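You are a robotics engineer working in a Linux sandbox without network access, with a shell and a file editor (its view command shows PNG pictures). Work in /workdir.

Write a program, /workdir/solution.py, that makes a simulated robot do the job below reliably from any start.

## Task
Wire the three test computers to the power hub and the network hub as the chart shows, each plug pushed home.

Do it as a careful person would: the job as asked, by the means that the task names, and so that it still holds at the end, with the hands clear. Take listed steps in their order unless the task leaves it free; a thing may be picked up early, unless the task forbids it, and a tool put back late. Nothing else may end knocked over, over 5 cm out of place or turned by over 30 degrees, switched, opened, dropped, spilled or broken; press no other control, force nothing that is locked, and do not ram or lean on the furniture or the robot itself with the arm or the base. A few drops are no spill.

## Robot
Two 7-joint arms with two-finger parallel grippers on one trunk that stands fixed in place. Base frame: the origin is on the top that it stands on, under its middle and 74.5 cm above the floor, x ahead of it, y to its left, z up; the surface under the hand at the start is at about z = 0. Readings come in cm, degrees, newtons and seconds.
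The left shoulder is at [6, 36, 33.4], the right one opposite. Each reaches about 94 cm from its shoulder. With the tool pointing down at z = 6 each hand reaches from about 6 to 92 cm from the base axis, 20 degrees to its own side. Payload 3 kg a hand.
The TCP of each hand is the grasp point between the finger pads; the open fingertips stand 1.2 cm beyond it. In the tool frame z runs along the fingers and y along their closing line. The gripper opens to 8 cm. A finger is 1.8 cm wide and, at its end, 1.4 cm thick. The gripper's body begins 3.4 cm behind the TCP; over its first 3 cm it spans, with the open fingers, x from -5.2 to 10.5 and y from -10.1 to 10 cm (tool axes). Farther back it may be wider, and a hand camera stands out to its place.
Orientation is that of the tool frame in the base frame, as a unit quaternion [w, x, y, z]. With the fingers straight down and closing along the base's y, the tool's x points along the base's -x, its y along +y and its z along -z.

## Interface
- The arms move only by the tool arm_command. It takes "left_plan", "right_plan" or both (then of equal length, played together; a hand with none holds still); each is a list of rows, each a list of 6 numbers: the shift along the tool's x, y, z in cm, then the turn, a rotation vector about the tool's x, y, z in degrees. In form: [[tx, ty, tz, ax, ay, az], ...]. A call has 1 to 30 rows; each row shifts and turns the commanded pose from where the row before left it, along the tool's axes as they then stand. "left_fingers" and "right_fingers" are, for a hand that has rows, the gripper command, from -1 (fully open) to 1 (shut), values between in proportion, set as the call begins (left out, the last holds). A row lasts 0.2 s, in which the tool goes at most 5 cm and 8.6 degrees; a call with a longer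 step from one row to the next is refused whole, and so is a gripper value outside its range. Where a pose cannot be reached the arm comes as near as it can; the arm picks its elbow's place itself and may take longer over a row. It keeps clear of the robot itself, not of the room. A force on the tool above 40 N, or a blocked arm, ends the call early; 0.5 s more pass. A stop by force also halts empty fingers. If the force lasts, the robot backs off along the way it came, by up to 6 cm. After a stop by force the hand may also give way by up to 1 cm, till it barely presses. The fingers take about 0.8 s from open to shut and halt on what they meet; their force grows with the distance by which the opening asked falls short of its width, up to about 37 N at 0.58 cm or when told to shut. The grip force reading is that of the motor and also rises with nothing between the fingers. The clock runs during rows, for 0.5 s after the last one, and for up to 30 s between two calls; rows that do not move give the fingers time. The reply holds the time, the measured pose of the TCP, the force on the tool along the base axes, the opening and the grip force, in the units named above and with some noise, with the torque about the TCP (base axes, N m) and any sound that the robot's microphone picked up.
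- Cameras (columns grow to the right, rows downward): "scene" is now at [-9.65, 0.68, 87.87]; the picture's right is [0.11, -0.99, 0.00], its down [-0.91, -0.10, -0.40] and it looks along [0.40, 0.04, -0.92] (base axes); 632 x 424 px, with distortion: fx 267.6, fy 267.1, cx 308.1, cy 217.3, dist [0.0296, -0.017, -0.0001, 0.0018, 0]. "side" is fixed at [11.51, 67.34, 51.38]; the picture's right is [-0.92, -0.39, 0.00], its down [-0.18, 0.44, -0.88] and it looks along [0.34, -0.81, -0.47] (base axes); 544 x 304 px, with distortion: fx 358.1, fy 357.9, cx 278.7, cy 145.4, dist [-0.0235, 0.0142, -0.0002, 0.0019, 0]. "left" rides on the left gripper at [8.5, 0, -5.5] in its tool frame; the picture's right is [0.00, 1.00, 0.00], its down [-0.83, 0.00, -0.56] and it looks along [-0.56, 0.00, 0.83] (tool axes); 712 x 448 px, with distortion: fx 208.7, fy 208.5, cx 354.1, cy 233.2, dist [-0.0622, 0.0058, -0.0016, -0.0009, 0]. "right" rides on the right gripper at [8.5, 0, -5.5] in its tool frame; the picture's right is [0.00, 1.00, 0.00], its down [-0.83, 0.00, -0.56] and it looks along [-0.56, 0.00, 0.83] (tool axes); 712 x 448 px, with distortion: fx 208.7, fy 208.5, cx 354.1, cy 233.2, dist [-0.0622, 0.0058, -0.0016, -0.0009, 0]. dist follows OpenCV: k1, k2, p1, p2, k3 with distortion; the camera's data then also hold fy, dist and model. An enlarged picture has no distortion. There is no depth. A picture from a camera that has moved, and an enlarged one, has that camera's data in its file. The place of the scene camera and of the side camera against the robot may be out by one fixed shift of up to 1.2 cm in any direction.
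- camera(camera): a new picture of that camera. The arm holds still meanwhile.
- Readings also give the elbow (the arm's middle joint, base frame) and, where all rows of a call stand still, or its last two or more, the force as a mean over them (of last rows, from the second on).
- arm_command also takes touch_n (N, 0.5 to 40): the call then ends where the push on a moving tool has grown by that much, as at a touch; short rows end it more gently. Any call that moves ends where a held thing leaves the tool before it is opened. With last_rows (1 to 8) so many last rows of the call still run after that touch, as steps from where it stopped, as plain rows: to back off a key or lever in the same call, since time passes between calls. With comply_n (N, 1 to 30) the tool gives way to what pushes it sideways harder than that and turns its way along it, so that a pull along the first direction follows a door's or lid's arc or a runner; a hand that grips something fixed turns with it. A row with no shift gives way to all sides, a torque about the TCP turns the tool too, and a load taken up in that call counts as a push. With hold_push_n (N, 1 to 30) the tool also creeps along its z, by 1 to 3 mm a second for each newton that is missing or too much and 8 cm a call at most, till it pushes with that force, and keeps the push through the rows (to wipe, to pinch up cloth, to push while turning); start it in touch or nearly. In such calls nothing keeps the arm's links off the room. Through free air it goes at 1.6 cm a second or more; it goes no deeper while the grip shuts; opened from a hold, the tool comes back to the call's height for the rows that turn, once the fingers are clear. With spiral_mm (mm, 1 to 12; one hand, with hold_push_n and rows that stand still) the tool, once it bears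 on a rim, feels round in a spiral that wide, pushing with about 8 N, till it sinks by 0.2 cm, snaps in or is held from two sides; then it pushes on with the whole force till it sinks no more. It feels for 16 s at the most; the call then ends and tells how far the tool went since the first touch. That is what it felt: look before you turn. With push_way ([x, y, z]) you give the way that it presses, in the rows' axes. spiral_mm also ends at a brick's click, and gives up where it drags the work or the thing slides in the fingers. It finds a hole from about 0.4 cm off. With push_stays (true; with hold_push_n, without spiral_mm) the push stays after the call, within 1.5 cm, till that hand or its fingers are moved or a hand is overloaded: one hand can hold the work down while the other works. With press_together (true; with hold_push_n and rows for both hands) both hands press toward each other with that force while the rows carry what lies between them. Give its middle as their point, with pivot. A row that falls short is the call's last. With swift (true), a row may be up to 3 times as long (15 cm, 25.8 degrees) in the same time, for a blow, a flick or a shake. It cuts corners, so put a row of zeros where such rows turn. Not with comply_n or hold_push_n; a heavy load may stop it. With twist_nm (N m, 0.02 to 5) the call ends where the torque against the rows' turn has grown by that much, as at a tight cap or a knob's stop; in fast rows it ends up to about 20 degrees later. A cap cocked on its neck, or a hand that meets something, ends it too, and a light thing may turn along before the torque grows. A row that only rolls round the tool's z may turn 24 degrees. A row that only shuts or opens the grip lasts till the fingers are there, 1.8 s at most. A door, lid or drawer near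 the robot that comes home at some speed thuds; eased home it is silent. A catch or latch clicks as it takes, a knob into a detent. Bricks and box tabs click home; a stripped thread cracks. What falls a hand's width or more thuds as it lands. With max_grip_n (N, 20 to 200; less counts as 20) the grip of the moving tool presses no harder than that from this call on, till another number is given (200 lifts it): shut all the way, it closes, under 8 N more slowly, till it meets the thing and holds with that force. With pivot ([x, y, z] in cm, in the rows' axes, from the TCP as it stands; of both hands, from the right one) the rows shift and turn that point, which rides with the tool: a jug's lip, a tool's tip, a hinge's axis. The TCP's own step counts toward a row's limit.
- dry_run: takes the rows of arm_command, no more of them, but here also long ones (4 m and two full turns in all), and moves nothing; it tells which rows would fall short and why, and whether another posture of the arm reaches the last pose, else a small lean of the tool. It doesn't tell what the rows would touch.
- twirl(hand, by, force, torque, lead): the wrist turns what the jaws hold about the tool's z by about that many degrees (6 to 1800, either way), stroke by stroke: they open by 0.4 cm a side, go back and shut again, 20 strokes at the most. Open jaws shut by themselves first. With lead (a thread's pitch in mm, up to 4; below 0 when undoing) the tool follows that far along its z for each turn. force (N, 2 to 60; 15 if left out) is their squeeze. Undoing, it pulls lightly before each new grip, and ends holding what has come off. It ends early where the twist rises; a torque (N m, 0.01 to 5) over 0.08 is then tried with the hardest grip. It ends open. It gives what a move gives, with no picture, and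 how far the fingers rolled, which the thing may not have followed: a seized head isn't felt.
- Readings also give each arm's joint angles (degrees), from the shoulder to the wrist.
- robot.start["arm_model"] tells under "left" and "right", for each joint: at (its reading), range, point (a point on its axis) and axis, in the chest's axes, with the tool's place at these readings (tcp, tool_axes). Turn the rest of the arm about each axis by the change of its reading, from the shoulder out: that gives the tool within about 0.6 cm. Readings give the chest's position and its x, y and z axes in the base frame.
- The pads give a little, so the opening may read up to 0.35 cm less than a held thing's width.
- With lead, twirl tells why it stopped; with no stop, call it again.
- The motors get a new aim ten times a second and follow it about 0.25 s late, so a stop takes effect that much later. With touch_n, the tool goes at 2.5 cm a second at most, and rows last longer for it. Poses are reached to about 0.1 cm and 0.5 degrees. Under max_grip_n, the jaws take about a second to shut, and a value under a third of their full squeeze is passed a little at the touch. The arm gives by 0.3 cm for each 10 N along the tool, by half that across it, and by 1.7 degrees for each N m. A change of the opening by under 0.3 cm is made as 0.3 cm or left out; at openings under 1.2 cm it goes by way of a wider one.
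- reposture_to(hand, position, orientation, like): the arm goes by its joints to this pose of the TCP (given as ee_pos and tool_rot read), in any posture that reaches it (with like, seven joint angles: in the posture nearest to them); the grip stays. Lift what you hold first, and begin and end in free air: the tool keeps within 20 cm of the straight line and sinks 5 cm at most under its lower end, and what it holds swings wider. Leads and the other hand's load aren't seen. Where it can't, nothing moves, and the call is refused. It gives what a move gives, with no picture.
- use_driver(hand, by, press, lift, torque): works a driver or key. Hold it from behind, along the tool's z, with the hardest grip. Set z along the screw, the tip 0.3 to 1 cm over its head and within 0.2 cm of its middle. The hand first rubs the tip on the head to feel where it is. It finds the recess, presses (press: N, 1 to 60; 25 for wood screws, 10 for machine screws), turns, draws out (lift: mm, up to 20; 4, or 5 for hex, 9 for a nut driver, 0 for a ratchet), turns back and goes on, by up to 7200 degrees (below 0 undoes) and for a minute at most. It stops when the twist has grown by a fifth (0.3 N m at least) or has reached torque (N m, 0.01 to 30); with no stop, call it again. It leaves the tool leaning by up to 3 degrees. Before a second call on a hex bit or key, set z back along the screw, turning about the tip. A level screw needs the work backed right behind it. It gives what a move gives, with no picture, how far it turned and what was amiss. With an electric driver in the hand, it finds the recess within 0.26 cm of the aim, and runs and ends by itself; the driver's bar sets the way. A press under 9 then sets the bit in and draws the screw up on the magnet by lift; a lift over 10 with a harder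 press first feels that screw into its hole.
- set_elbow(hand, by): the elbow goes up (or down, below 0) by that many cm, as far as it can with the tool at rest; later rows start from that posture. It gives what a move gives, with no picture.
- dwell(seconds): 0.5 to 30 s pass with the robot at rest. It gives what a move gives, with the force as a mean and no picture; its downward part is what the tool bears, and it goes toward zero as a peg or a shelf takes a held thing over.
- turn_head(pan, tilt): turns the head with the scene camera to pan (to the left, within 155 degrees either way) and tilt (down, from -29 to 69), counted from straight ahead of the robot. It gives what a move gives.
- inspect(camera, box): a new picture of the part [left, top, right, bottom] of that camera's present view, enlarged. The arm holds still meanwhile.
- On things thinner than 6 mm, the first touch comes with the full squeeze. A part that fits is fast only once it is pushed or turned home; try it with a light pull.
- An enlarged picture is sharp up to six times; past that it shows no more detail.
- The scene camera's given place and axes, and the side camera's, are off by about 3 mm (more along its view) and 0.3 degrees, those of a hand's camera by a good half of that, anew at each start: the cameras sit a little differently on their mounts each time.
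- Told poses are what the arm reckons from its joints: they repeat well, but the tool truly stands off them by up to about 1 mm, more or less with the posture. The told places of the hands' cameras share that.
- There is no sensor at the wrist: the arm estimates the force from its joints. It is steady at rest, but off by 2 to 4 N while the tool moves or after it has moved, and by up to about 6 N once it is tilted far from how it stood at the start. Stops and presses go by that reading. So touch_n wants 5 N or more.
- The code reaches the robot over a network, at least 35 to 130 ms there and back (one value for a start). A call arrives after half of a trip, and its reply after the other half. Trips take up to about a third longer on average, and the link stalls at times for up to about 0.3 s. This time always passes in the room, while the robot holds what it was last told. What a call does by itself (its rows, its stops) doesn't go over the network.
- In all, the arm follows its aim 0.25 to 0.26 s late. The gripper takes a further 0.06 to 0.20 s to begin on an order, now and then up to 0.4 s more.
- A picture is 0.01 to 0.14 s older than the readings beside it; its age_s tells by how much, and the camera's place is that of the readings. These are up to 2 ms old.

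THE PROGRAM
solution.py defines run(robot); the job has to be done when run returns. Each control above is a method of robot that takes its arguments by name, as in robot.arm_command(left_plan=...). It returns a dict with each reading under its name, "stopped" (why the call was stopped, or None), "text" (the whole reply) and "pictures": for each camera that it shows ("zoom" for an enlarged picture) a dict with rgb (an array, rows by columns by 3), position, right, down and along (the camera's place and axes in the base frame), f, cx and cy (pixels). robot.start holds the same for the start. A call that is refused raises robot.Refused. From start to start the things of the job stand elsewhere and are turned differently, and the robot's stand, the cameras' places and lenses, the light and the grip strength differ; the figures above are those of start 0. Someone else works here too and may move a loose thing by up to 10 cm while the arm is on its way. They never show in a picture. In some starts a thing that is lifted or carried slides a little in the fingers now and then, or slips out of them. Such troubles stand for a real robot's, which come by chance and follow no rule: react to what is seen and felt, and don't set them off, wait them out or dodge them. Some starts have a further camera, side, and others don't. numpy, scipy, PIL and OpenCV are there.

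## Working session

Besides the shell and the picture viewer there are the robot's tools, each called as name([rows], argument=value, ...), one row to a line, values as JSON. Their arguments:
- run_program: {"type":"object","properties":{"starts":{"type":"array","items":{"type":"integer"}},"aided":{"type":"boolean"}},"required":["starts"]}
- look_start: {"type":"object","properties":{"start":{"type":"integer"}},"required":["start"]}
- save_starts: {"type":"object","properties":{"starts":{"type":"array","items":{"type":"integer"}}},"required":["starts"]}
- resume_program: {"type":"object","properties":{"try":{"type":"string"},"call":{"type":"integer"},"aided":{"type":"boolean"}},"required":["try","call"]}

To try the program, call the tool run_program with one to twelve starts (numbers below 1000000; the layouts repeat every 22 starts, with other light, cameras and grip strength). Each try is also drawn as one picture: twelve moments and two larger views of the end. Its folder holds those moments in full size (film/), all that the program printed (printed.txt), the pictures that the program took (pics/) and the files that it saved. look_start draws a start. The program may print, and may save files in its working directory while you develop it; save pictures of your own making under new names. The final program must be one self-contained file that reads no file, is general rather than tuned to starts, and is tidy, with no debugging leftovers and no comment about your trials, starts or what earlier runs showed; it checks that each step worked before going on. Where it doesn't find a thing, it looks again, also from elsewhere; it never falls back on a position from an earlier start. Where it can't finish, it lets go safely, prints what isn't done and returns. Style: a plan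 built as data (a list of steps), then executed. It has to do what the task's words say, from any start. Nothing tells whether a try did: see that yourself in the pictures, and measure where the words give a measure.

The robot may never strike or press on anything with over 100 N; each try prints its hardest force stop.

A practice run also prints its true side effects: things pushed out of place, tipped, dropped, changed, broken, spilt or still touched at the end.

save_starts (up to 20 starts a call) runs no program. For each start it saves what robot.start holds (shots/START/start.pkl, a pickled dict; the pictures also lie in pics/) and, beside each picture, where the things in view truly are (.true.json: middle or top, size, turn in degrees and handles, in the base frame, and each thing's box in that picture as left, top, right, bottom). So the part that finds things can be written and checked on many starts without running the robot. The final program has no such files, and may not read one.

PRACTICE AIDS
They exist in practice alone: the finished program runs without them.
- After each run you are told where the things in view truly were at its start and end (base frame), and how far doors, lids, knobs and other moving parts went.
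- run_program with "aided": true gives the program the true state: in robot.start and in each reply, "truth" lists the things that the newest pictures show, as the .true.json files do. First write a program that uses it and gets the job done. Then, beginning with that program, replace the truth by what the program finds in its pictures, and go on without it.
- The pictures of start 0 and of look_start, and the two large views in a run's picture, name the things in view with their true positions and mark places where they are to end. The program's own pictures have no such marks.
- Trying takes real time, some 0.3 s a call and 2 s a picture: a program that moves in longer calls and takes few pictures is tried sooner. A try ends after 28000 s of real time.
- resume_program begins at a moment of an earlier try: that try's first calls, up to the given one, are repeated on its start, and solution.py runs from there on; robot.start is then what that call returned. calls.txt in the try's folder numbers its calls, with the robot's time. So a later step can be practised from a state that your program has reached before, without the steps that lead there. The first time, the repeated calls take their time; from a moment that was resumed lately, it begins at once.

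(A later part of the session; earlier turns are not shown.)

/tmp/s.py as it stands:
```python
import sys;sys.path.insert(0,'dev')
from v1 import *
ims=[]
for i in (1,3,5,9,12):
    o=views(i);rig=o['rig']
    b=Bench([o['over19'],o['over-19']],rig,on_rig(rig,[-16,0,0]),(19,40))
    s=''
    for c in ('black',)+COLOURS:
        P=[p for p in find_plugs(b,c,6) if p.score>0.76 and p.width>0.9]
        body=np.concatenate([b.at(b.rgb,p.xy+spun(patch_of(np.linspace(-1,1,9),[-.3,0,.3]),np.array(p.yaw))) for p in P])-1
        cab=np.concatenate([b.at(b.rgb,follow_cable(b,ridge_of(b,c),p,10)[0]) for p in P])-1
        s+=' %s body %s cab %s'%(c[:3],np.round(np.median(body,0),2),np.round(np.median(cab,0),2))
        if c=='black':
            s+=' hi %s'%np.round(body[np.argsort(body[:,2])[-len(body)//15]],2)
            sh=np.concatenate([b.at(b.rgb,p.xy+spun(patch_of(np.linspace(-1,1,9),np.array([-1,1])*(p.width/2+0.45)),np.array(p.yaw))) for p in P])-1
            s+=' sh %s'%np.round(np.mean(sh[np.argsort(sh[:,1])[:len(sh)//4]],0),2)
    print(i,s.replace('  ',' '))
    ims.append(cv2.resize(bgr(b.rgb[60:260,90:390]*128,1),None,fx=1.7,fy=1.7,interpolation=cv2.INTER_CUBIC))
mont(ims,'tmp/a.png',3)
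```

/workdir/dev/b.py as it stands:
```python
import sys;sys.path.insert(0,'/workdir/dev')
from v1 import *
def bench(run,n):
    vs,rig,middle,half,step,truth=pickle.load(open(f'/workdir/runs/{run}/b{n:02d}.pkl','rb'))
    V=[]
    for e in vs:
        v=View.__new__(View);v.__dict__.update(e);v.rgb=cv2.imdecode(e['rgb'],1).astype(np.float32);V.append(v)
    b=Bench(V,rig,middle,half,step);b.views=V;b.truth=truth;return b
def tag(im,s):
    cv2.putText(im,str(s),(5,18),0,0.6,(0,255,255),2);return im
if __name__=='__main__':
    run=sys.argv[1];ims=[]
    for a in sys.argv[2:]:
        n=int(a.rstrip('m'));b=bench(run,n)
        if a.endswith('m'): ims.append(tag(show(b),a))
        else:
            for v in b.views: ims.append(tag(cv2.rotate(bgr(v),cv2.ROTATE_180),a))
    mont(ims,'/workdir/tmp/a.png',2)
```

```bash
cd /workdir; python dev/s.py 029 | cut -c1-210
```

```text
== 029_start44 All six leads are in as the chart shows.
  regrip 31 [0.22 -0.94 4.] [0.19 -0.16 -0.22]
  #239 put_down P([27.7 15.9 1.4] y0 p4 r0) 7.40 -> | <black flat [32.9 17.4] y51 s0.89 w1.75> G([31.1 15.3 1.6] y41 p4 r-5 o1.9 b2.5 c5.4) POWER 2 right
  #348 spirals 1 | <red patch [33.6 -22.1] y-58 s1.00 w1.45> G([33.3 -22. 1.8] y-58 p4 r10 o2.3 b0.0 direct c1.0) NETWORK 1 left
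  jump#362 False 0.48 [83. 13. -1. 108. -7. 67. -37.] [82. 14. -1. 108. -7. 65. -36.] P([16.6 -21.5 28.] y-121 p-10 r0)
   {'in': 12, 'sweep': 2, 'roll': 8, 'spiral': 1} True t=719 cpu=72
== 029_start46 All six leads are in as the chart shows.
  jump#34 False 9.38 [2. -15. 77. 132. 27. 44. -218.] [4. 2. 76. 134. 3. 37. -202.] P([14.2 -17. 28.] y-280 p-10 r0)
  #65 pick_up -> False () 6.93 | 
  jump#80 False 23.56 [49. -19. -9. 132. 13. 86. 38.] [68. 23. 13. 116. -6. 41. -30.] P([31.8 -8. 36.4] y0 p-25 r0)
  regrip 18 [0.35 -0.79 12.] [0.4 -0.1 0.44]
  regrip 38 [0.22 -0.9 4.] [-0.2 -0.02 -4.69]
  regrip 42 [0.78 -0.95 -4.] [-0.03 -0.19 -0.22]
  #303 spirals 1 | <red patch [28.8 -14.2] y-0 s1.00 w1.44> G([28.6 -14.2 1.4] y-0 p4 r-0 o2.3 b0.0 direct c0.0) red NET left
  #445 spirals 3 | <yellow patch [30.1 -28.1] y-60 s0.81 w0.94> G([29.9 -28. 1.6] y-60 p4 r5 o2.2 b0.0 direct c2.2) in[-0.4 -1.6] NETWORK 2 left
   {'in': 12, 'sweep': 1, 'roll': 7, 'spiral': 4} True t=782 cpu=72
== 029_start47 All six leads are in as the chart shows.
  jump#33 False 12.58 [56. 1. -4. 111. 20. 84. 47.] [69. 22. 12. 119. -7. 39. -8.] P([31.8 -8. 36.4] y0 p-25 r0)
  jump#68 False 22.82 [7. -21. 28. 131. 23. 90. 28.] [37. 28. 46. 113. -25. 57. 6.] P([31.8 -8. 36.4] y0 p-25 r0)
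  #118 spirals 1 | <red patch [32.4 -22.1] y-58 s1.00 w1.45> G([32.1 -21.7 1.8] y-58 p20 r5 o2.3 b0.0 direct c0.8) NETWORK 1 left
  regrip 27 [0.22 -1.17 4.] None
  #192 spirals 2 | <blue patch [34.1 -10.] y51 s1.00 w1.44> G([33.8 -10. 1.8] y51 p4 r-10 o2.3 b0.0 direct c1.0) blue NET left
  regrip 44 [0.35 -0.95 12.] [-0.03 -0.18 -0.1]
  #347 put_down P([27. -25.9 1.4] y40 p4 r0) 4.00 -> | <yellow patch [32.3 -31.7] y11 s1.00 w1.44> G([27.8 -32.5 1.4] y-1 p4 r-0 o2.4 b4.3 c4.9) yellow NET left
  jump#407 True 3.31 [63. 34. 18. 80. -21. 63. -114.] [51. 38. 36. 80. -33. 66. -109.] P([25.1 -34.9 28.] y-201 p-10 r0)
  seat 75 red NET False
  #465 press_home red NET -> None
   {'in': 12, 'sweep': 2, 'roll': 8, 'spiral': 3} True t=774 cpu=68
== 029_start48 All six leads are in as the chart shows.
  regrip 19 [0.22 -0.81 4.] [-0.07 0.01 3.5]
  regrip 31 [0.22 -0.91 4.] [-0.52 0.07 1.43]
  regrip 43 [0.5 -1.32 20.] [-0.17 -0.05 -15.58]
  regrip 44 [0.32 -1.37 4.42] None
  stop#279 the held thing left the tool; the commanded pose is now the [43.17 10.06 5.97]
  regrip 45 [0.32 -1.37 4.42] [-0.44 1.09 -10.99]
  #284 push_in POWER 1 -> False 5.58 | <black flat [37.9 16.] y53 s0.96 w1.65> G([37.5 15.7 1.8] y53 p20 r-5 o2.5 b0.0 direct c0.8) POWER 1 right
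  #286 put_down P([35. 10.8 1.5] y20 p19 r0) 7.40 -> 5.58 | <black flat [37.9 16.] y53 s0.96 w1.65> G([37.5 15.7 1.8] y53 p20 r-5 o2.5 b0.0 direct c0.8) POWER 1 right
  #290 choose_end -> None
  #305 put_down P([28.8 9.4 1.5] y40 p12 r0) 4.00 -> | <black flat [43.3 9.4] y15 s0.69 w1.85> G([35.1 6.7 1.5] y21 p12 r0 o2.0 b8.3 c5.8) POWER 1 right
  #401 put_down P([29.1 -31.3 1.5] y20 p-10 r0) 4.00 -> | <yellow patch [38.2 -36.3] y11 s1.00 w1.45> G([31.5 -37.5 1.5] y29 p-10 r0 o2.8 b6.8 c6.5) yellow NET left
  regrip 74 [0.22 -1.01 4.] [-0.16 -0.07 -2.83]
  #511 spirals 1 | <yellow patch [35.9 -34.3] y-60 s0.92 w1.44> G([35.4 -33.9 1.9] y-50 p-10 r10 o2.6 b0.7 direct c3.3) in[0.1 -1.1] NETWORK 2 right
   {'in': 12, 'sweep': 5, 'roll': 8, 'spiral': 3} True t=897 cpu=83
== 029_start51 All six leads are in as the chart shows.
  #384 spirals 2 | <yellow patch [33.5 -33.3] y-69 s0.85 w1.25> G([33.2 -32.9 1.8] y-59 p-22 r5 o2.6 b0.7 direct c3.5) in[-1.2 -1.4] NETWORK 2 right
   {'in': 12, 'sweep': 1, 'roll': 5, 'spiral': 2} True t=657 cpu=61
== 029_start55 All six leads are in as the chart shows.
  regrip 29 [0.35 -1.32 12.] [-0.05 -0.04 -3.82]
  #184 spirals 1 | <black flat [32.4 19.3] y51 s0.96 w1.65> G([32. 19.1 1.7] y43 p12 r-5 o2.8 b0.0 direct c0.8) POWER 1 right
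  #211 spirals 1 | <red patch [29.4 -19.8] y-41 s1.00 w1.44> G([29. -19.5 1.5] y-41 p20 r-0 o2.3 b0.0 direct c0.3) red NET left
  #236 spirals 1 | <red patch [27. -22.7] y-76 s1.00 w1.45> G([27. -22.5 1.4] y-76 p4 r-0 o2.3 b0.0 direct c0.0) NETWORK 1 left
  #296 spirals 1 | <blue patch [30.3 -10.5] y63 s0.95 w1.50> G([29.9 -11.1 1.6] y53 p-4 r-5 o2.7 b0.7 direct c1.3) blue NET left
  jump#308 False 6.40 [72. 42. 1. 103. -8. 36. 100.] [73. 53. 1. 81. -7. 46. 101.] P([25.4 -25.9 4.] y20 p4 r0)
  #311 put_down P([25.4 -25.9 1.4] y20 p4 r0) 4.00 -> | <yellow patch [32.4 -31.5] y25 s1.00 w1.44> G([27.4 -33.8 1.4] y23 p4 r0 o2.0 b5.3 c4.8) yellow NET left
  #327 put_down P([26.3 -25.5 1.4] y20 p4 r0) 4.00 -> | <yellow patch [32.3 -30.9] y22 s1.00 w1.44> G([28.1 -32.7 1.4] y22 p4 r0 o2.0 b4.3 c4.8) yellow NET left
  regrip 59 [0.35 -0.78 12.] [-0.09 -0.08 4.7]
  regrip 62 [0.27 -0.86 16.7] [-0.08 0.03 -2.83]
  #397 push_in NETWORK 2 -> False 5.11 | <yellow patch [32.3 -34.1] y-3 s1.00 w1.50> G([32. -34.1 1.5] y-3 p12 r-0 o2.3 b0.0 direct c0.2) NETWORK 2 left
  #402 put_down P([31. -24.8 1.6] y-20 p25 r0) 7.40 -> 5.11 | <yellow patch [32.3 -34.1] y-3 s1.00 w1.50> G([32. -34.1 1.5] y-3 p12 r-0 o2.3 b0.0 direct c0.2) NETWORK 2 left
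  regrip 66 [0.22 -0.74 4.] [-0.06 0.14 8.75]
  #502 spirals 1 | <yellow patch [23.5 -20.2] y85 s1.00 w1.45> G([23.5 -20.5 1.4] y-275 p4 r0 o2.3 b0.0 direct c1.0) in[-0.5 0.7] yellow NET left
  seat 78 POWER 3 False
  seat 82 red NET False
  #520 press_home red NET -> None
  #528 press_home POWER 3 -> None
   {'in': 12, 'sweep': 1, 'roll': 4, 'spiral': 9} True t=884 cpu=72
== 029_start58 All six leads are in as the chart shows.
  jump#33 False 15.49 [57. 1. -5. 111. 20. 84. 47.] [43. 31. 42. 104. -28. 61. -17.] P([32. -8. 36.4] y0 p-25 r0)
  regrip 11 [0.22 -0.95 4.] [-0.04 -0.23 -0.64]
  #155 spirals 1 | <black flat [32.2 11.4] y46 s0.94 w1.64> G([31.4 10.5 1.8] y54 p20 r-5 o2.8 b0.7 direct c1.4) POWER 2 right
  regrip 27 [0.22 -0.83 4.] [-0.32 0.02 -2.38]
  #194 put_down P([23.8 14.3 1.5] y40 p20 r0) 4.00 -> | <black flat [39. 19.6] y35 s0.89 w1.70> G([31.6 14.8 1.5] y23 p20 r0 o2.4 b8.3 c6.1) POWER 1 right
  regrip 42 [1.05 -0.84 12.] [0.53 -0.06 1.64]
  #278 pick_up -> False (0.07) 5.86 1.84 | <blue patch [32.1 -12.] y51 s1.00 w1.50> G([31.4 -12.8 1.5] y41 p12 r0 o2.7 b0.7 direct c0.8) leave blue NET left
  jump#290 False 13.59 [81. 2. -30. 111. 20. 84. 47.] [52. 26. 31. 110. -18. 53. -4.] P([32. -8. 36.4] y0 p-25 r0)
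  #314 spirals 1 | <yellow patch [30.8 -33.4] y-29 s1.00 w1.44> G([30.5 -33.2 1.5] y-29 p12 r-0 o2.3 b0.0 direct c0.2) NETWORK 2 left
  #339 choose_end -> None
  #345 pick_up -> False () 6.82 5.1 | <yellow patch [30.8 -33.4] y-29 s1.00 w1.44> G([30.5 -33.2 1.5] y-29 p12 r-0 o2.3 b0.0 direct c0.2) NETWORK 2 left
  #364 put_down P([25.3 -17.9 1.5] y20 p12 r0) 4.00 -> 2.05 | <yellow patch [37.8 -27.3] y-23 s0.75 w1.39> G([32.6 -25.1 1.5] y-9 p12 r-0 o2.4 b5.3 c7.4) in[-0.1 1.5] yellow NET left
  heard#365 pop [36.96 2.16 36.24]
  seat 67 blue NET False
  #382 press_home blue NET -> None
  #382 connect yellow NET-NETWORK 2 -> False t=661 cpu=71
  regrip 82 [0.08 -0.99 -4.] [-0.29 0.63 -4.12]
  regrip 86 [0.22 -0.99 4.] [0.01 0.09 5.03]
  #444 spirals 1 | <yellow patch [32.3 -16.] y38 s0.89 w1.34> G([32. -16.1 1.6] y38 p4 r-5 o2.2 b0.0 direct c2.0) in[-0.5 1.1] yellow NET left
  #483 put_down P([20.4 -13.9 1.4] y20 p4 r0) 4.00 -> | <red patch [27.1 -21.8] y-19 s0.65 w0.95> G([22. -19.9 1.4] y-22 p4 r-0 o1.3 b5.3 c5.5) leave red NET left
  seat 111 NETWORK 3 False
  #552 press_home NETWORK 3 -> None
   {'in': 13, 'sweep': 6, 'roll': 8, 'spiral': 3} True t=896 cpu=96
== 029_start94 All six leads are in as the chart shows.
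  regrip 11 [0.22 -1.15 4.] None
  #84 spirals 1 | <blue patch [40.3 -10.4] y48 s1.00 w1.45> G([40. -10.3 1.8] y38 p4 r-10 o2.6 b0.0 direct c1.3) blue NET left
  regrip 23 [0.22 -0.86 4.] [-0.42 -0.02 0.89]
  #225 spirals 1 | <black flat [38.3 19.1] y48 s0.95 w1.60> G([38. 19.1 1.6] y32 p4 r-5 o3.0 b0.0 direct c1.0) POWER 1 right
  #285 spirals 1 | <red patch [34.3 -23.5] y-73 s1.00 w1.45> G([34.2 -23.3 1.4] y-73 p4 r-0 o2.3 b0.0 direct c0.0) leave NETWORK 1 left
  #381 spirals 1 | <yellow patch [34.4 -27.6] y-56 s0.80 w0.84> G([34.1 -27.3 1.5] y-46 p20 r-0 o2.6 b0.0 direct c1.8) in[-0.7 -1.5] NETWORK 2 left
  seat 62 POWER 3 False
  #399 press_home POWER 3 -> None
   {'in': 12, 'sweep': 2, 'roll': 4, 'spiral': 4} True t=635 cpu=58
```

```bash
cd /workdir; awk '/#2[6-9][0-9] |#3[0-9][0-9] |#4[0-4][0-9] /{p=1} p' runs/029_start58/log.txt | sed -n 1,75p | cut -c1-230 | sed 's/  */ /g'; python dev/q.py 029_start58 10 15
```

```text
 heard#262 snap [ 38. -16.85 5.06]
 #265 push_in blue NET -> True
 #265 connect blue NET-NETWORK 3 -> True t=446 cpu=47 

 #268 loose_leads B43 yellow -> ((<yellow patch [ 31.3 -33.9] y-28 s0.98 w1.50> <yellow patch [ 32. -28.1] y-21 s0.95 w0.84>))
 #268 loose_ends -> (E(<yellow patch [ 32. -28.1] y-21 s0.95 w0.84> yellow NET t1.2 True) E(<yellow patch [ 31.3 -33.9] y-28 s0.98 w1.50> NETWORK 2 t9.8 False))
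 #268 choose_swing B43 L <yellow patch [ 32. -28.1] y-21 s0.95 w0.84> -> G([ 21.6 -23.9 1.5] y-17 p-16 r-0 o2.0 b11.3 c3.9) in[-0.2 -0.6] leave P([ 18.3 -20.5 2. ] y31 p-16 r-0)
 #268 choose_swing B43 R <yellow patch [ 32. -28.1] y-21 s0.95 w0.84> -> None None
 #270 still_there B44 -> True
 stop#275 touch [ 21.7 -23.99 1.84]
 #278 pick_up -> False (0.07) 5.86
 #281 loose_leads B45 yellow -> ((<yellow patch [ 31.3 -33.9] y-28 s0.98 w1.50> <yellow patch [ 31.8 -28. ] y-27 s0.98 w1.01>))
 #281 loose_ends -> (E(<yellow patch [ 31.8 -28. ] y-27 s0.98 w1.01> yellow NET t1.2 True) E(<yellow patch [ 31.3 -33.9] y-28 s0.98 w1.50> NETWORK 2 t9.7 False))
 #281 choose_swing B45 L <yellow patch [ 31.8 -28. ] y-27 s0.98 w1.01> -> G([ 17.2 -23.4 1.5] y-144 p12 r-0 o2.4 b16.3 back c4.4) leave P([ 15.4 -23.5 2. ] y-96 p12 r-0)
 #281 choose_swing B45 R <yellow patch [ 31.8 -28. ] y-27 s0.98 w1.01> -> None None
 #283 still_there B46 -> True
 #286 pick_up -> True (0.29) 0.02
 jump#290 False 13.59 [ 81. 2. -30. 111. 20. 84. 47.] [ 52. 26. 31. 110. -18. 53. -4.] P([32. -8. 36.4] y0 p-25 r0)
 #293 loose_leads B47 yellow -> ((<yellow patch [ 31. -33.6] y-31 s0.99 w1.46> <yellow patch [ 29.4 -26.8] y-28 s1.00 w1.11>))
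 #293 loose_ends -> (E(<yellow patch [ 29.4 -26.8] y-28 s1.00 w1.11> yellow NET t1.2 True) E(<yellow patch [ 31. -33.6] y-31 s0.99 w1.46> NETWORK 2 t8.8 False))
 #293 choose_grasp B47 L -> G([ 20. -22.6 1.4] y-6 p4 r-0 o1.3 b10.3 c8.9) in[-0.1 -1.2]
 #293 choose_grasp B47 R -> G([ 29. -26.6 1.8] y-8 p-22 r5 o3.0 b0.7 direct c69.2) in[1.2 2. ]
 #293 choose_grasp B47 L -> G([ 30.7 -33.4 1.5] y-31 p12 r-0 o2.3 b0.0 direct c0.2)
 #295 look_closely -> (B48 <yellow patch [ 30.8 -33.4] y-29 s1.00 w1.44>)
 #295 choose_grasp B48 L -> G([ 30.5 -33.2 1.5] y-29 p12 r-0 o2.3 b0.0 direct c0.2)
 #295 chosen <yellow patch [ 30.8 -33.4] y-29 s1.00 w1.44> G([ 30.5 -33.2 1.5] y-29 p12 r-0 o2.3 b0.0 direct c0.2) NETWORK 2 left
 #297 still_there B49 -> True
 #300 pick_up -> True (1.36) 0.12
 grip 50 [ 0.35 -0.99 12. ] [0. 0. 0.]
 stop#309 touch [ 38.61 -25.25 5.1 ]
 stop#311 it sank and bears again, or is held from two sides; the comm [ 39.07 -25.23 5.14]
 spiral#311 [ 39.07 -25.23 5.14]
 heard#311 snap [ 39.07 -25.23 5.14]
 #314 push_in NETWORK 2 -> True
 #317 loose_leads B51 yellow -> ((<yellow patch [ 36. -27.6] y-15 s0.83 w1.75> <yellow patch [ 40.3 -26.7] y0 s1.00 w0.00 @NETWORK 2>))
 #317 loose_ends -> (E(<yellow patch [ 36. -27.6] y-15 s0.83 w1.75> yellow NET t0.0 True))
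 #317 choose_swing B51 L <yellow patch [ 36. -27.6] y-15 s0.83 w1.75> -> G([ 22.4 -26.5 1.6] y44 p-22 r0 o2.0 b14.3 c2.7) leave P([ 25.6 -28.4 2.1] y-16 p-22 r0)
 #317 choose_swing B51 R <yellow patch [ 36. -27.6] y-15 s0.83 w1.75> -> None None
 #319 still_there B52 -> True
 #322 pick_up -> True (0.29) 0.02
 #328 loose_leads B53 yellow -> ((<yellow patch [ 37.4 -27.1] y-6 s0.56 w1.38> <yellow patch [ 40.2 -26.7] y0 s1.00 w0.00 @NETWORK 2>))
 #328 loose_ends -> (E(<yellow patch [ 37.4 -27.1] y-6 s0.56 w1.38> yellow NET t0.0 True))
 #328 choose_swing B53 L <yellow patch [ 37.4 -27.1] y-6 s0.56 w1.38> -> G([ 23.6 -27.1 1.5] y36 p-16 r0 o2.0 b14.3 c2.5) leave P([ 26. -26.7 2. ] y-24 p-16 r0)
 #328 choose_swing B53 R <yellow patch [ 37.4 -27.1] y-6 s0.56 w1.38> -> None None
 #330 still_there B54 -> True
 #333 pick_up -> True (0.33) 0.04
 #339 loose_leads B55 yellow -> ((<yellow patch [ 38.2 -27.2] y-165 s0.64 w1.69> <yellow patch [ 40.2 -26.7] y0 s1.00 w0.00 @NETWORK 2>))
 #339 loose_ends -> (E(<yellow patch [ 38.2 -27.2] y-165 s0.64 w1.69> yellow NET t0.0 True))
 #339 choose_grasp B55 L -> None
 #339 choose_grasp B55 R -> None
 #339 choose_end -> None
 #342 loose_leads B56 yellow -> ((<yellow patch [ 37.2 -27.5] y-33 s0.60 w1.44> <yellow patch [ 39.8 -27.6] y0 s1.00 w0.00 @NETWORK 2>))
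 #342 loose_ends -> (E(<yellow patch [ 37.2 -27.5] y-33 s0.60 w1.44> yellow NET t0.0 True))
 #342 choose_swing B56 L <yellow patch [ 37.2 -27.5] y-33 s0.60 w1.44> -> G([ 23.6 -29.7 1.4] y-214 p4 r0 o2.0 b19.3 c2.9) leave P([ 23.9 -28.5 1.9] y-154 p4 r0)
 #342 choose_swing B56 R <yellow patch [ 37.2 -27.5] y-33 s0.60 w1.44> -> None None
 #345 still_there B57 -> False
 #345 pick_up -> False () 6.82
 #349 loose_leads B58 yellow -> ((<yellow patch [ 37.2 -27.5] y-33 s0.59 w1.43> <yellow patch [ 39.8 -27.6] y0 s1.00 w0.00 @NETWORK 2>))
 #349 loose_ends -> (E(<yellow patch [ 37.2 -27.5] y-33 s0.59 w1.43> yellow NET t0.0 True))
 #349 choose_grasp B58 L -> G([ 32.2 -24.9 1.5] y-9 p12 r-0 o2.4 b5.3 c5.7) leave
 #349 choose_grasp B58 R -> G([ 28. -24.3 1.6] y17 p-22 r0 o1.7 b10.3 c254.9) in[3.5 1.7]
 #351 look_closely -> (B59 <yellow patch [ 37.8 -27.3] y-23 s0.75 w1.39>)
 #351 choose_grasp B59 L -> G([ 32.6 -25.1 1.5] y-9 p12 r-0 o2.4 b5.3 c7.4) in[-0.1 1.5]
 #351 chosen <yellow patch [ 37.8 -27.3] y-23 s0.75 w1.39> G([ 32.6 -25.1 1.5] y-9 p12 r-0 o2.4 b5.3 c7.4) in[-0.1 1.5] yellow NET left
 #353 still_there B60 -> True
 #359 pick_up -> True (0.37) -0.03
 stop#361 touch [ 25.95 -18.37 4.05]
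 stop#362 touch [ 26. -18.49 2.05]
 #364 put_down P([ 25.3 -17.9 1.5] y20 p12 r0) 4.00 ->
 heard#365 pop [36.96 2.16 36.24]
 seat 61 POWER 3 True
 seat 62 POWER 2 True
 seat 63 POWER 1 True
 seat 64 red 5 V True
 seat 65 yellow 5 V True
29
```

View /workdir/tmp/a.png

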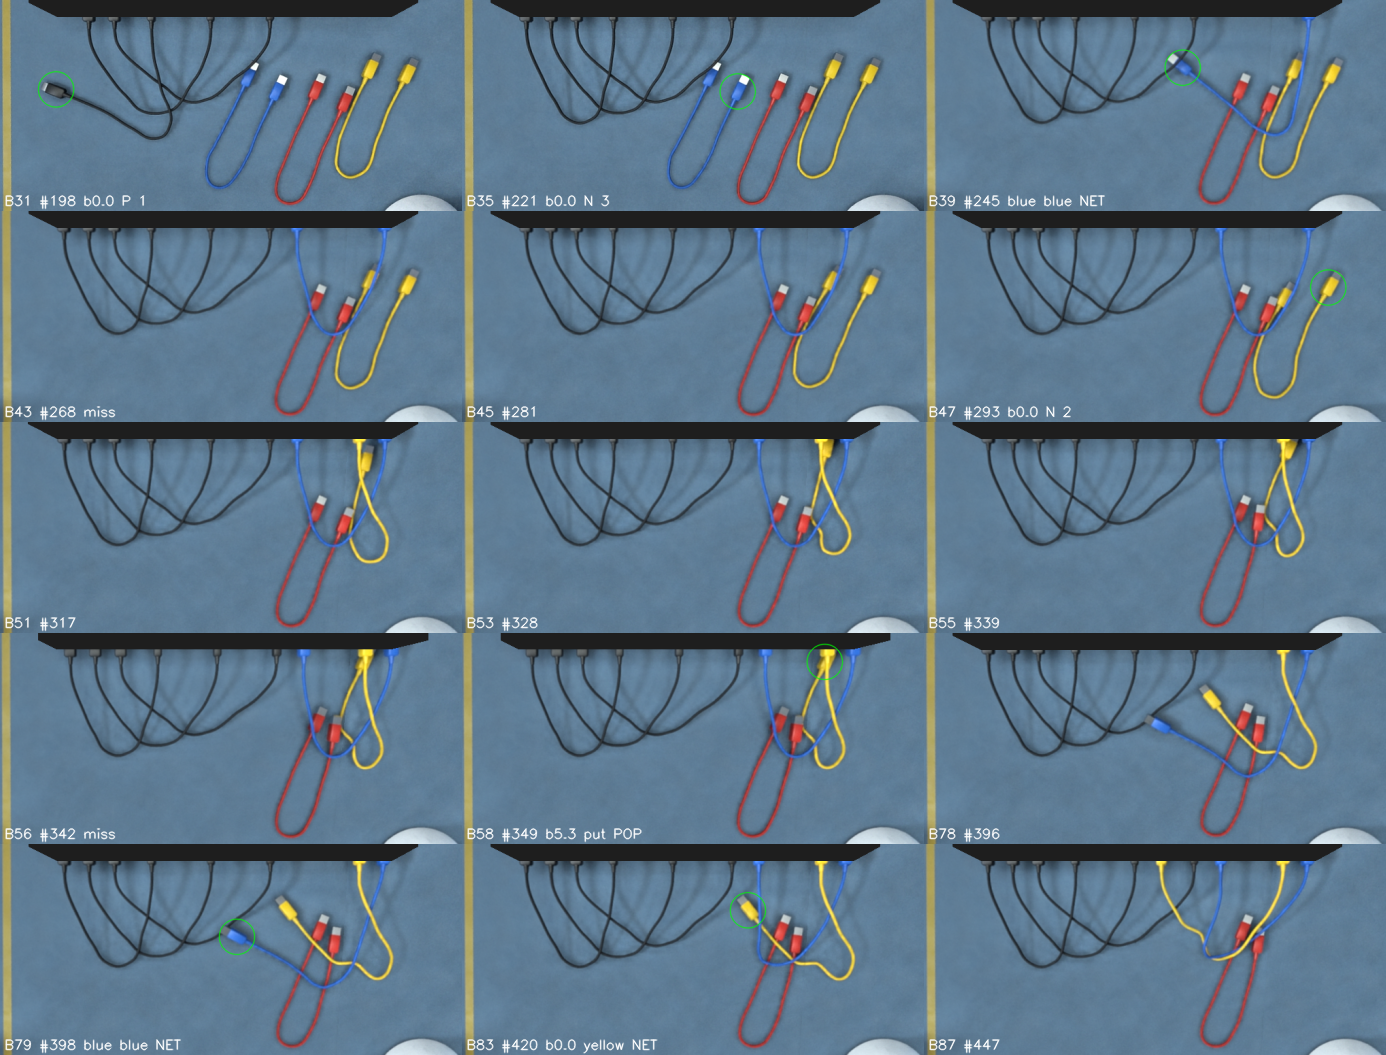

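run_program(starts=[61,62,63,65,49,53,54,56,57])

```text
start 61: the program ran to its end; ended at 762 s after 438 calls; force stops 0; side effects: none; picture: runs/030_start61/film.png
truly, at the start (base frame, cm): power lead middle [19.2, 20.7, 0.3]; flat power plug middle [29.3, 20.7, 0.5], turned -103.0 degrees; round power plug middle [28.3, 16.2, 0.6], turned -103.0 degrees; power lead middle [18.4, 9.8, 0.3]; flat power plug middle [28.3, 11.3, 0.5], turned -94.0 degrees; round power plug middle [28.0, 6.7, 0.6], turned -94.0 degrees; power lead middle [20.8, 0.3, 0.3]; flat power plug middle [30.9, 0.5, 0.5], turned -102.0 degrees; round power plug middle [30.0, -4.0, 0.6], turned -102.0 degrees; red patch lead middle [19.2, -17.7, 0.3]; red patch plug middle [29.5, -18.7, 0.6], turned -108.0 degrees; red patch plug middle [28.0, -23.1, 0.6], turned -108.0 degrees; yellow patch lead middle [27.0, -36.4, 0.3]; yellow patch plug middle [37.1, -34.8, 0.6], turned -94.0 degrees; yellow patch plug middle [36.8, -39.4, 0.6], turned -94.0 degrees; blue patch lead middle [24.9, -10.9, 0.3]
truly, at the end (base frame, cm): power lead middle [29.9, 8.6, 2.3]; flat power plug middle [39.1, 14.6, 4.1], turned -90.0 degrees; round power plug middle [39.2, 2.8, 4.2], turned -90.0 degrees; power lead middle [30.4, 3.0, 2.2]; flat power plug middle [39.1, 11.2, 4.2], turned -90.0 degrees; round power plug middle [39.2, -5.2, 4.2], turned -90.0 degrees; power lead middle [31.3, -2.7, 2.4]; flat power plug middle [39.1, 7.8, 4.2], turned -90.0 degrees; round power plug middle [39.2, -13.2, 4.2], turned -90.0 degrees; red patch lead middle [31.1, -11.2, 2.6]; red patch plug middle [39.4, -0.8, 4.2], turned -90.0 degrees; red patch plug middle [39.4, -21.8, 4.2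], turned -90.0 degrees; yellow patch lead middle [30.4, -17.5, 2.4]; yellow patch plug middle [39.4, -8.8, 4.2], turned -90.0 degrees; yellow patch plug middle [39.3, -25.2, 4.2], turned -91.0 degrees; blue patch lead middle [30.3, -20.9, 2.7]
All six leads are in as the chart shows.

start 62: the program ran to its end; ended at 1145 s after 690 calls; force stops 2, the hardest at 52 N; side effects: none; picture: runs/030_start62/film.png
truly, at the start (base frame, cm): power lead middle [21.7, 6.6, 0.3]; flat power plug middle [31.7, 8.3, 0.5], turned -93.0 degrees; round power plug middle [31.4, 3.7, 0.6], turned -93.0 degrees; power lead middle [17.9, -2.8, 0.3]; flat power plug middle [28.0, -3.2, 0.5], turned -106.0 degrees; round power plug middle [26.8, -7.7, 0.6], turned -106.0 degrees; power lead middle [26.4, -14.1, 0.3]; flat power plug middle [34.5, -7.5, 0.5], turned -61.0 degrees; round power plug middle [35.9, -12.0, 0.6], turned -60.0 degrees; red patch lead middle [14.6, -21.8, 0.4]; red patch plug middle [24.9, -21.9, 0.7], turned -104.0 degrees; red patch plug middle [23.9, -26.5, 0.6], turned -103.0 degrees; yellow patch lead middle [30.3, -50.0, 0.3]; yellow patch plug middle [37.0, -42.3, 0.6], turned -54.0 degrees; yellow patch plug middle [39.8, -46.0, 0.6], turned -54.0 degrees; blue patch lead middle [25.3, -21.2, 0.4]
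truly, at the end (base frame, cm): power lead middle [29.7, -1.3, 2.8]; flat power plug middle [39.1, 4.6, 4.2], turned -89.0 degrees; round power plug middle [39.2, -7.2, 4.1], turned -90.0 degrees; power lead middle [30.2, -7.1, 2.7]; flat power plug middle [39.1, 1.2, 4.2], turned -90.0 degrees; round power plug middle [39.0, -15.2, 4.1], turned -92.0 degrees; power lead middle [31.2, -12.7, 2.4]; flat power plug middle [39.1, -2.3, 4.2], turned -88.0 degrees; round power plug middle [39.2, -23.1, 4.2], turned -91.0 degrees; red patch lead middle [29.8, -8.4, 2.2]; red patch plug middle [36.7, -13.4, 1.7], turned -145.0 degrees; red patch plug middle [39.3, -10.8, 4.1], turned -90.0 degrees; yellow patch lead middle [26.6, -19.0, 1.3]; yellow patch plug middle [39.4, -18.8, 4.2], turned -90.0 degrees; yellow patch plug middle [28.2, -29.5, 0.6], turned -129.0 degrees; blue patch lead middle [24.0, -34.0, 1.9]
aborted

start 63: the program ran to its end; ended at 703 s after 408 calls; force stops 0; side effects: none; picture: runs/030_start63/film.png
truly, at the start (base frame, cm): power lead middle [27.9, 17.4, 0.3]; flat power plug middle [38.0, 16.2, 0.5], turned -110.0 degrees; round power plug middle [36.4, 11.9, 0.6], turned -110.0 degrees; power lead middle [29.4, 4.9, 0.3]; flat power plug middle [39.4, 3.3, 0.5], turned -112.0 degrees; round power plug middle [37.7, -0.9, 0.6], turned -112.0 degrees; power lead middle [25.6, -5.2, 0.3]; flat power plug middle [35.6, -6.3, 0.5], turned -109.0 degrees; round power plug middle [34.1, -10.6, 0.6], turned -109.0 degrees; red patch lead middle [23.4, -30.3, 0.3]; red patch plug middle [32.5, -25.4, 0.6], turned -75.0 degrees; red patch plug middle [33.7, -29.8, 0.6], turned -75.0 degrees; yellow patch lead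 middle [29.0, -37.1, 0.3]; yellow patch plug middle [39.3, -36.7, 0.6], turned -101.0 degrees; yellow patch plug middle [38.4, -41.2, 0.6], turned -101.0 degrees; blue patch lead middle [27.1, -18.9, 0.3]
truly, at the end (base frame, cm): power lead middle [35.5, -1.1, 2.3]; flat power plug middle [44.2, 6.2, 4.2], turned -90.0 degrees; round power plug middle [44.2, -10.2, 4.2], turned -91.0 degrees; power lead middle [35.2, 2.4, 2.2]; flat power plug middle [44.1, 9.6, 4.1], turned -90.0 degrees; round power plug middle [44.2, -2.2, 4.2], turned -90.0 degrees; power lead middle [36.3, -7.7, 2.5]; flat power plug middle [44.1, 2.8, 4.2], turned -90.0 degrees; round power plug middle [44.2, -18.2, 4.2], turned -90.0 degrees; red patch lead middle [36.0, -16.1, 2.7]; red patch plug middle [44.2, -5.8, 4.2], turned -89.0 degrees; red patch plug middle [44.4, -26.8, 4.2], turned -90.0 degrees; yellow patch lead middle [35.4, -22.6, 2.5]; yellow patch plug middle [44.4, -13.8, 4.2], turned -90.0 degrees; yellow patch plug middle [44.4, -30.2, 4.3], turned -90.0 degrees; blue patch lead middle [35.2, -26.2, 2.8]
All six leads are in as the chart shows.

start 65: the program ran to its end; ended at 734 s after 428 calls; force stops 0; side effects: none; picture: runs/030_start65/film.png
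truly, at the start (base frame, cm): power lead middle [22.9, 19.9, 0.3]; flat power plug middle [32.8, 18.2, 0.5], turned -113.0 degrees; round power plug middle [31.1, 13.9, 0.6], turned -113.0 degrees; power lead middle [21.5, 9.9, 0.3]; flat power plug middle [31.5, 8.5, 0.5], turned -111.0 degrees; round power plug middle [29.9, 4.2, 0.6], turned -111.0 degrees; power lead middle [18.6, -1.6, 0.3]; flat power plug middle [28.6, -0.5, 0.5], turned -97.0 degrees; round power plug middle [28.1, -5.1, 0.6], turned -97.0 degrees; red patch lead middle [24.7, -20.7, 0.4]; red patch plug middle [34.5, -20.7, 0.6], turned -105.0 degrees; red patch plug middle [34.9, -23.0, 0.6], turned -91.0 degrees; yellow patch lead middle [24.0, -37.2, 0.3]; yellow patch plug middle [33.7, -33.6, 0.6], turned -82.0 degrees; yellow patch plug middle [34.3, -38.1, 0.6], turned -82.0 degrees; blue patch lead middle [25.4, -15.5, 0.4]
truly, at the end (base frame, cm): power lead middle [29.8, 8.7, 2.7]; flat power plug middle [39.1, 14.6, 4.3], turned -90.0 degrees; round power plug middle [39.2, 2.8, 4.2], turned -90.0 degrees; power lead middle [30.4, 3.0, 2.3]; flat power plug middle [39.1, 11.2, 4.2], turned -90.0 degrees; round power plug middle [39.2, -5.2, 4.2], turned -90.0 degrees; power lead middle [31.3, -2.7, 2.4]; flat power plug middle [39.1, 7.8, 4.2], turned -90.0 degrees; round power plug middle [39.2, -13.2, 4.2], turned -90.0 degrees; red patch lead middle [31.1, -11.1, 2.6]; red patch plug middle [39.4, -0.8, 4.2], turned -90.0 degrees; red patch plug middle [39.4, -21.8, 4.2], turned -90.0 degrees; yellow patch lead middle [30.4, -17.6, 2.4]; yellow patch plug middle [39.4, -8.8, 4.2], turned -90.0 degrees; yellow patch plug middle [39.4, -25.2, 4.2], turned -90.0 degrees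; blue patch lead middle [30.3, -20.8, 2.5]
All six leads are in as the chart shows.

start 49: the program ran to its end; ended at 746 s after 457 calls; force stops 1, the hardest at 40 N; side effects: none; picture: runs/030_start49/film.png
truly, at the start (base frame, cm): power lead middle [13.8, 12.0, 0.3]; flat power plug middle [22.6, 16.9, 0.5], turned -74.0 degrees; round power plug middle [23.9, 12.5, 0.6], turned -74.0 degrees; power lead middle [25.5, 14.4, 0.5]; flat power plug middle [35.5, 14.1, 0.5], turned -107.0 degrees; round power plug middle [34.2, 9.7, 0.6], turned -107.0 degrees; power lead middle [23.0, 3.5, 0.3]; flat power plug middle [32.9, 1.6, 0.5], turned -113.0 degrees; round power plug middle [31.1, -2.6, 0.6], turned -113.0 degrees; red patch lead middle [15.3, -9.7, 0.3]; red patch plug middle [25.2, -6.9, 0.6], turned -88.0 degrees; red patch plug middle [25.4, -11.5, 0.6], turned -88.0 degrees; yellow patch lead middle [28.3, -27.4, 1.7]; yellow patch plug middle [37.3, -31.2, 0.7], turned -134.0 degrees; yellow patch plug middle [35.8, -34.4, 0.8], turned -44.0 degrees; blue patch lead middle [25.2, -22.0, 0.4]
truly, at the end (base frame, cm): power lead middle [29.8, 8.6, 2.6]; flat power plug middle [39.2, 14.6, 4.2], turned -90.0 degrees; round power plug middle [39.2, 2.8, 4.2], turned -90.0 degrees; power lead middle [30.3, 2.8, 2.5]; flat power plug middle [39.1, 11.2, 4.2], turned -90.0 degrees; round power plug middle [39.2, -5.2, 4.2], turned -90.0 degrees; power lead middle [31.2, -2.7, 2.6]; flat power plug middle [39.2, 7.8, 4.2], turned -90.0 degrees; round power plug middle [39.2, -13.2, 4.2], turned -90.0 degrees; red patch lead middle [31.0, -11.2, 2.7]; red patch plug middle [39.4, -0.8, 4.2], turned -90.0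 degrees; red patch plug middle [39.4, -21.8, 4.2], turned -90.0 degrees; yellow patch lead middle [31.1, -17.7, 2.9]; yellow patch plug middle [39.3, -8.8, 4.2], turned -90.0 degrees; yellow patch plug middle [39.3, -25.2, 4.2], turned -90.0 degrees; blue patch lead middle [32.4, -19.3, 2.9]
All six leads are in as the chart shows.

start 53: the program ran to its end; ended at 790 s after 459 calls; force stops 0; side effects: none; picture: runs/030_start53/film.png
truly, at the start (base frame, cm): power lead middle [23.4, 15.8, 0.3]; flat power plug middle [33.1, 13.0, 0.5], turned -119.0 degrees; round power plug middle [30.9, 9.0, 0.6], turned -119.0 degrees; power lead middle [30.2, 2.1, 0.3]; flat power plug middle [39.8, 5.1, 0.5], turned -85.0 degrees; round power plug middle [40.2, 0.5, 0.6], turned -85.0 degrees; power lead middle [28.6, -4.9, 0.3]; flat power plug middle [38.5, -3.0, 0.5], turned -92.0 degrees; round power plug middle [38.4, -7.6, 0.6], turned -92.0 degrees; red patch lead middle [29.6, -20.8, 0.3]; red patch plug middle [39.4, -24.1, 0.6], turned -121.0 degrees; red patch plug middle [37.1, -27.9, 0.6], turned -122.0 degrees; yellow patch lead middle [29.4, -42.7, 0.3]; yellow patch plug middle [38.9, -38.7, 0.6], turned -80.0 degrees; yellow patch plug middle [39.6, -43.3, 0.6], turned -80.0 degrees; blue patch lead middle [27.6, -11.2, 1.8]
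truly, at the end (base frame, cm): power lead middle [35.2, -2.0, 2.7]; flat power plug middle [44.1, 6.2, 4.2], turned -90.0 degrees; round power plug middle [44.2, -10.2, 4.2], turned -91.0 degrees; power lead middle [35.0, 3.2, 2.2]; flat power plug middle [44.1, 9.6, 4.2], turned -90.0 degrees; round power plug middle [44.2, -2.2, 4.2], turned -90.0 degrees; power lead middle [36.2, -7.7, 2.7]; flat power plug middle [44.1, 2.8, 4.2], turned -89.0 degrees; round power plug middle [44.2, -18.2, 4.2], turned -91.0 degrees; red patch lead middle [36.0, -16.2, 2.6]; red patch plug middle [44.4, -5.8, 4.2], turned -90.0 degrees; red patch plug middle [44.4, -26.8, 4.2], turned -90.0 degrees; yellow patch lead middle [35.4, -22.5, 2.6]; yellow patch plug middle [44.4, -13.8, 4.2], turned -90.0 degrees; yellow patch plug middle [44.4, -30.2, 4.2], turned -90.0 degrees; blue patch lead middle [35.2, -26.2, 2.8]
All six leads are in as the chart shows.

start 54: the program ran to its end; ended at 814 s after 475 calls; force stops 0; side effects: none; picture: runs/030_start54/film.png
truly, at the start (base frame, cm): power lead middle [27.3, 22.8, 0.3]; flat power plug middle [37.2, 21.0, 0.5], turned -113.0 degrees; round power plug middle [35.4, 16.8, 0.6], turned -113.0 degrees; power lead middle [24.1, 3.0, 0.3]; flat power plug middle [32.7, 8.3, 0.5], turned -71.0 degrees; round power plug middle [34.2, 4.0, 0.6], turned -71.0 degrees; power lead middle [26.4, -7.6, 0.4]; flat power plug middle [36.4, -6.0, 0.5], turned -94.0 degrees; round power plug middle [36.1, -10.5, 0.6], turned -94.0 degrees; red patch lead middle [19.0, -20.3, 0.3]; red patch plug middle [29.4, -20.3, 0.6], turned -103.0 degrees; red patch plug middle [28.3, -24.8, 0.6], turned -103.0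 degrees; yellow patch lead middle [30.5, -38.5, 0.3]; yellow patch plug middle [40.2, -35.1, 0.6], turned -84.0 degrees; yellow patch plug middle [40.7, -39.7, 0.6], turned -84.0 degrees; blue patch lead middle [19.6, -10.0, 0.3]
truly, at the end (base frame, cm): power lead middle [30.5, 3.6, 2.2]; flat power plug middle [39.1, 11.2, 4.2], turned -90.0 degrees; round power plug middle [39.2, -5.2, 4.2], turned -90.0 degrees; power lead middle [31.3, -2.8, 2.3]; flat power plug middle [39.1, 7.8, 4.2], turned -90.0 degrees; round power plug middle [39.2, -13.2, 4.2], turned -90.0 degrees; power lead middle [30.2, 7.2, 2.7]; flat power plug middle [39.1, 14.6, 4.2], turned -90.0 degrees; round power plug middle [39.1, 2.8, 4.2], turned -91.0 degrees; red patch lead middle [31.1, -11.2, 2.6]; red patch plug middle [39.4, -0.8, 4.2], turned -90.0 degrees; red patch plug middle [39.4, -21.8, 4.2], turned -90.0 degrees; yellow patch lead middle [30.3, -17.5, 2.5]; yellow patch plug middle [39.4, -8.8, 4.2], turned -90.0 degrees; yellow patch plug middle [39.3, -25.2, 4.2], turned -90.0 degrees; blue patch lead middle [30.2, -21.1, 2.8]
All six leads are in as the chart shows.

start 56: the program ran to its end; ended at 762 s after 424 calls; force stops 0; side effects: none; picture: runs/030_start56/film.png
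truly, at the start (base frame, cm): power lead middle [29.2, -11.4, 0.4]; flat power plug middle [36.6, -5.1, 0.5], turned -67.0 degrees; round power plug middle [39.5, -9.3, 0.6], turned -68.0 degrees; power lead middle [25.0, -14.4, 0.3]; flat power plug middle [34.7, -16.9, 0.5], turned -118.0 degrees; round power plug middle [32.7, -21.0, 0.6], turned -117.0 degrees; power lead middle [30.6, -26.2, 0.3]; flat power plug middle [40.5, -24.6, 0.5], turned -94.0 degrees; round power plug middle [40.2, -29.2, 0.6], turned -94.0 degrees; red patch lead middle [30.8, -47.3, 0.3]; red patch plug middle [41.1, -46.0, 0.6], turned -96.0 degrees; red patch plug middle [40.6, -50.5, 0.6], turned -96.0 degrees; yellow patch plug middle [26.9, -46.4, 0.6], turned -86.0 degrees; yellow patch plug middle [27.3, -51.0, 0.6], turned -86.0 degrees; blue patch lead middle [23.3, -34.0, 0.3]; blue patch plug middle [33.5, -32.7, 0.6], turned -95.0 degrees
truly, at the end (base frame, cm): power lead middle [34.8, -16.0, 2.3]; flat power plug middle [44.2, -10.4, 4.2], turned -90.0 degrees; round power plug middle [44.2, -22.2, 4.1], turned -91.0 degrees; power lead middle [35.3, -22.0, 2.4]; flat power plug middle [44.1, -13.8, 4.2], turned -89.0 degrees; round power plug middle [44.2, -30.2, 4.2], turned -90.0 degrees; power lead middle [36.4, -27.9, 1.9]; flat power plug middle [44.1, -17.2, 4.1], turned -89.0 degrees; round power plug middle [44.2, -38.2, 4.1], turned -91.0 degrees; red patch lead middle [36.8, -37.6, 2.3]; red patch plug middle [44.4, -25.8, 4.2], turned -90.0 degrees; red patch plug middle [44.4, -46.8, 4.2], turned -90.0 degrees; yellow patch lead middle [35.5, -42.2, 2.4]; yellow patch plug middle [44.4, -33.8, 4.2], turned -90.0 degrees; yellow patch plug middle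 [44.4, -50.2, 4.2], turned -90.0 degrees; blue patch lead middle [36.4, -44.3, 2.7]
All six leads are in as the chart shows.

start 57: the program ran to its end; ended at 811 s after 462 calls; force stops 0; side effects: none; picture: runs/030_start57/film.png
truly, at the start (base frame, cm): power lead middle [25.9, 8.6, 0.3]; flat power plug middle [33.6, 15.2, 0.5], turned -63.0 degrees; round power plug middle [35.7, 11.1, 0.6], turned -63.0 degrees; power lead middle [28.0, -1.1, 0.3]; flat power plug middle [36.4, 4.4, 0.5], turned -70.0 degrees; round power plug middle [38.0, 0.1, 0.6], turned -70.0 degrees; power lead middle [28.2, -8.6, 0.3]; flat power plug middle [37.6, -5.0, 0.5], turned -82.0 degrees; round power plug middle [38.2, -9.5, 0.6], turned -82.0 degrees; red patch lead middle [30.4, -27.2, 0.3]; red patch plug middle [39.8, -23.0, 0.6], turned -79.0 degrees; red patch plug middle [40.7, -27.5, 0.6], turned -79.0 degrees; yellow patch lead middle [23.4, -37.4, 0.3]; yellow patch plug middle [33.4, -34.9, 0.6], turned -89.0 degrees; yellow patch plug middle [33.5, -39.5, 0.6], turned -89.0 degrees; blue patch lead middle [28.7, -19.1, 0.3]
truly, at the end (base frame, cm): power lead middle [35.3, -2.1, 2.5]; flat power plug middle [44.1, 6.2, 4.2], turned -90.0 degrees; round power plug middle [44.2, -10.2, 4.2], turned -90.0 degrees; power lead middle [34.9, 3.6, 2.2]; flat power plug middle [44.1, 9.6, 4.2], turned -90.0 degrees; round power plug middle [44.2, -2.2, 4.2], turned -90.0 degrees; power lead middle [36.2, -7.7, 2.6]; flat power plug middle [44.1, 2.8, 4.2], turned -89.0 degrees; round power plug middle [44.2, -18.2, 4.2], turned -91.0 degrees; red patch lead middle [36.0, -16.2, 2.8]; red patch plug middle [44.4, -5.8, 4.2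], turned -90.0 degrees; red patch plug middle [44.4, -26.8, 4.2], turned -90.0 degrees; yellow patch lead middle [35.3, -21.9, 2.5]; yellow patch plug middle [44.4, -13.8, 4.2], turned -90.0 degrees; yellow patch plug middle [44.4, -30.2, 4.2], turned -90.0 degrees; blue patch lead middle [34.9, -28.6, 2.4]
All six leads are in as the chart shows.
```

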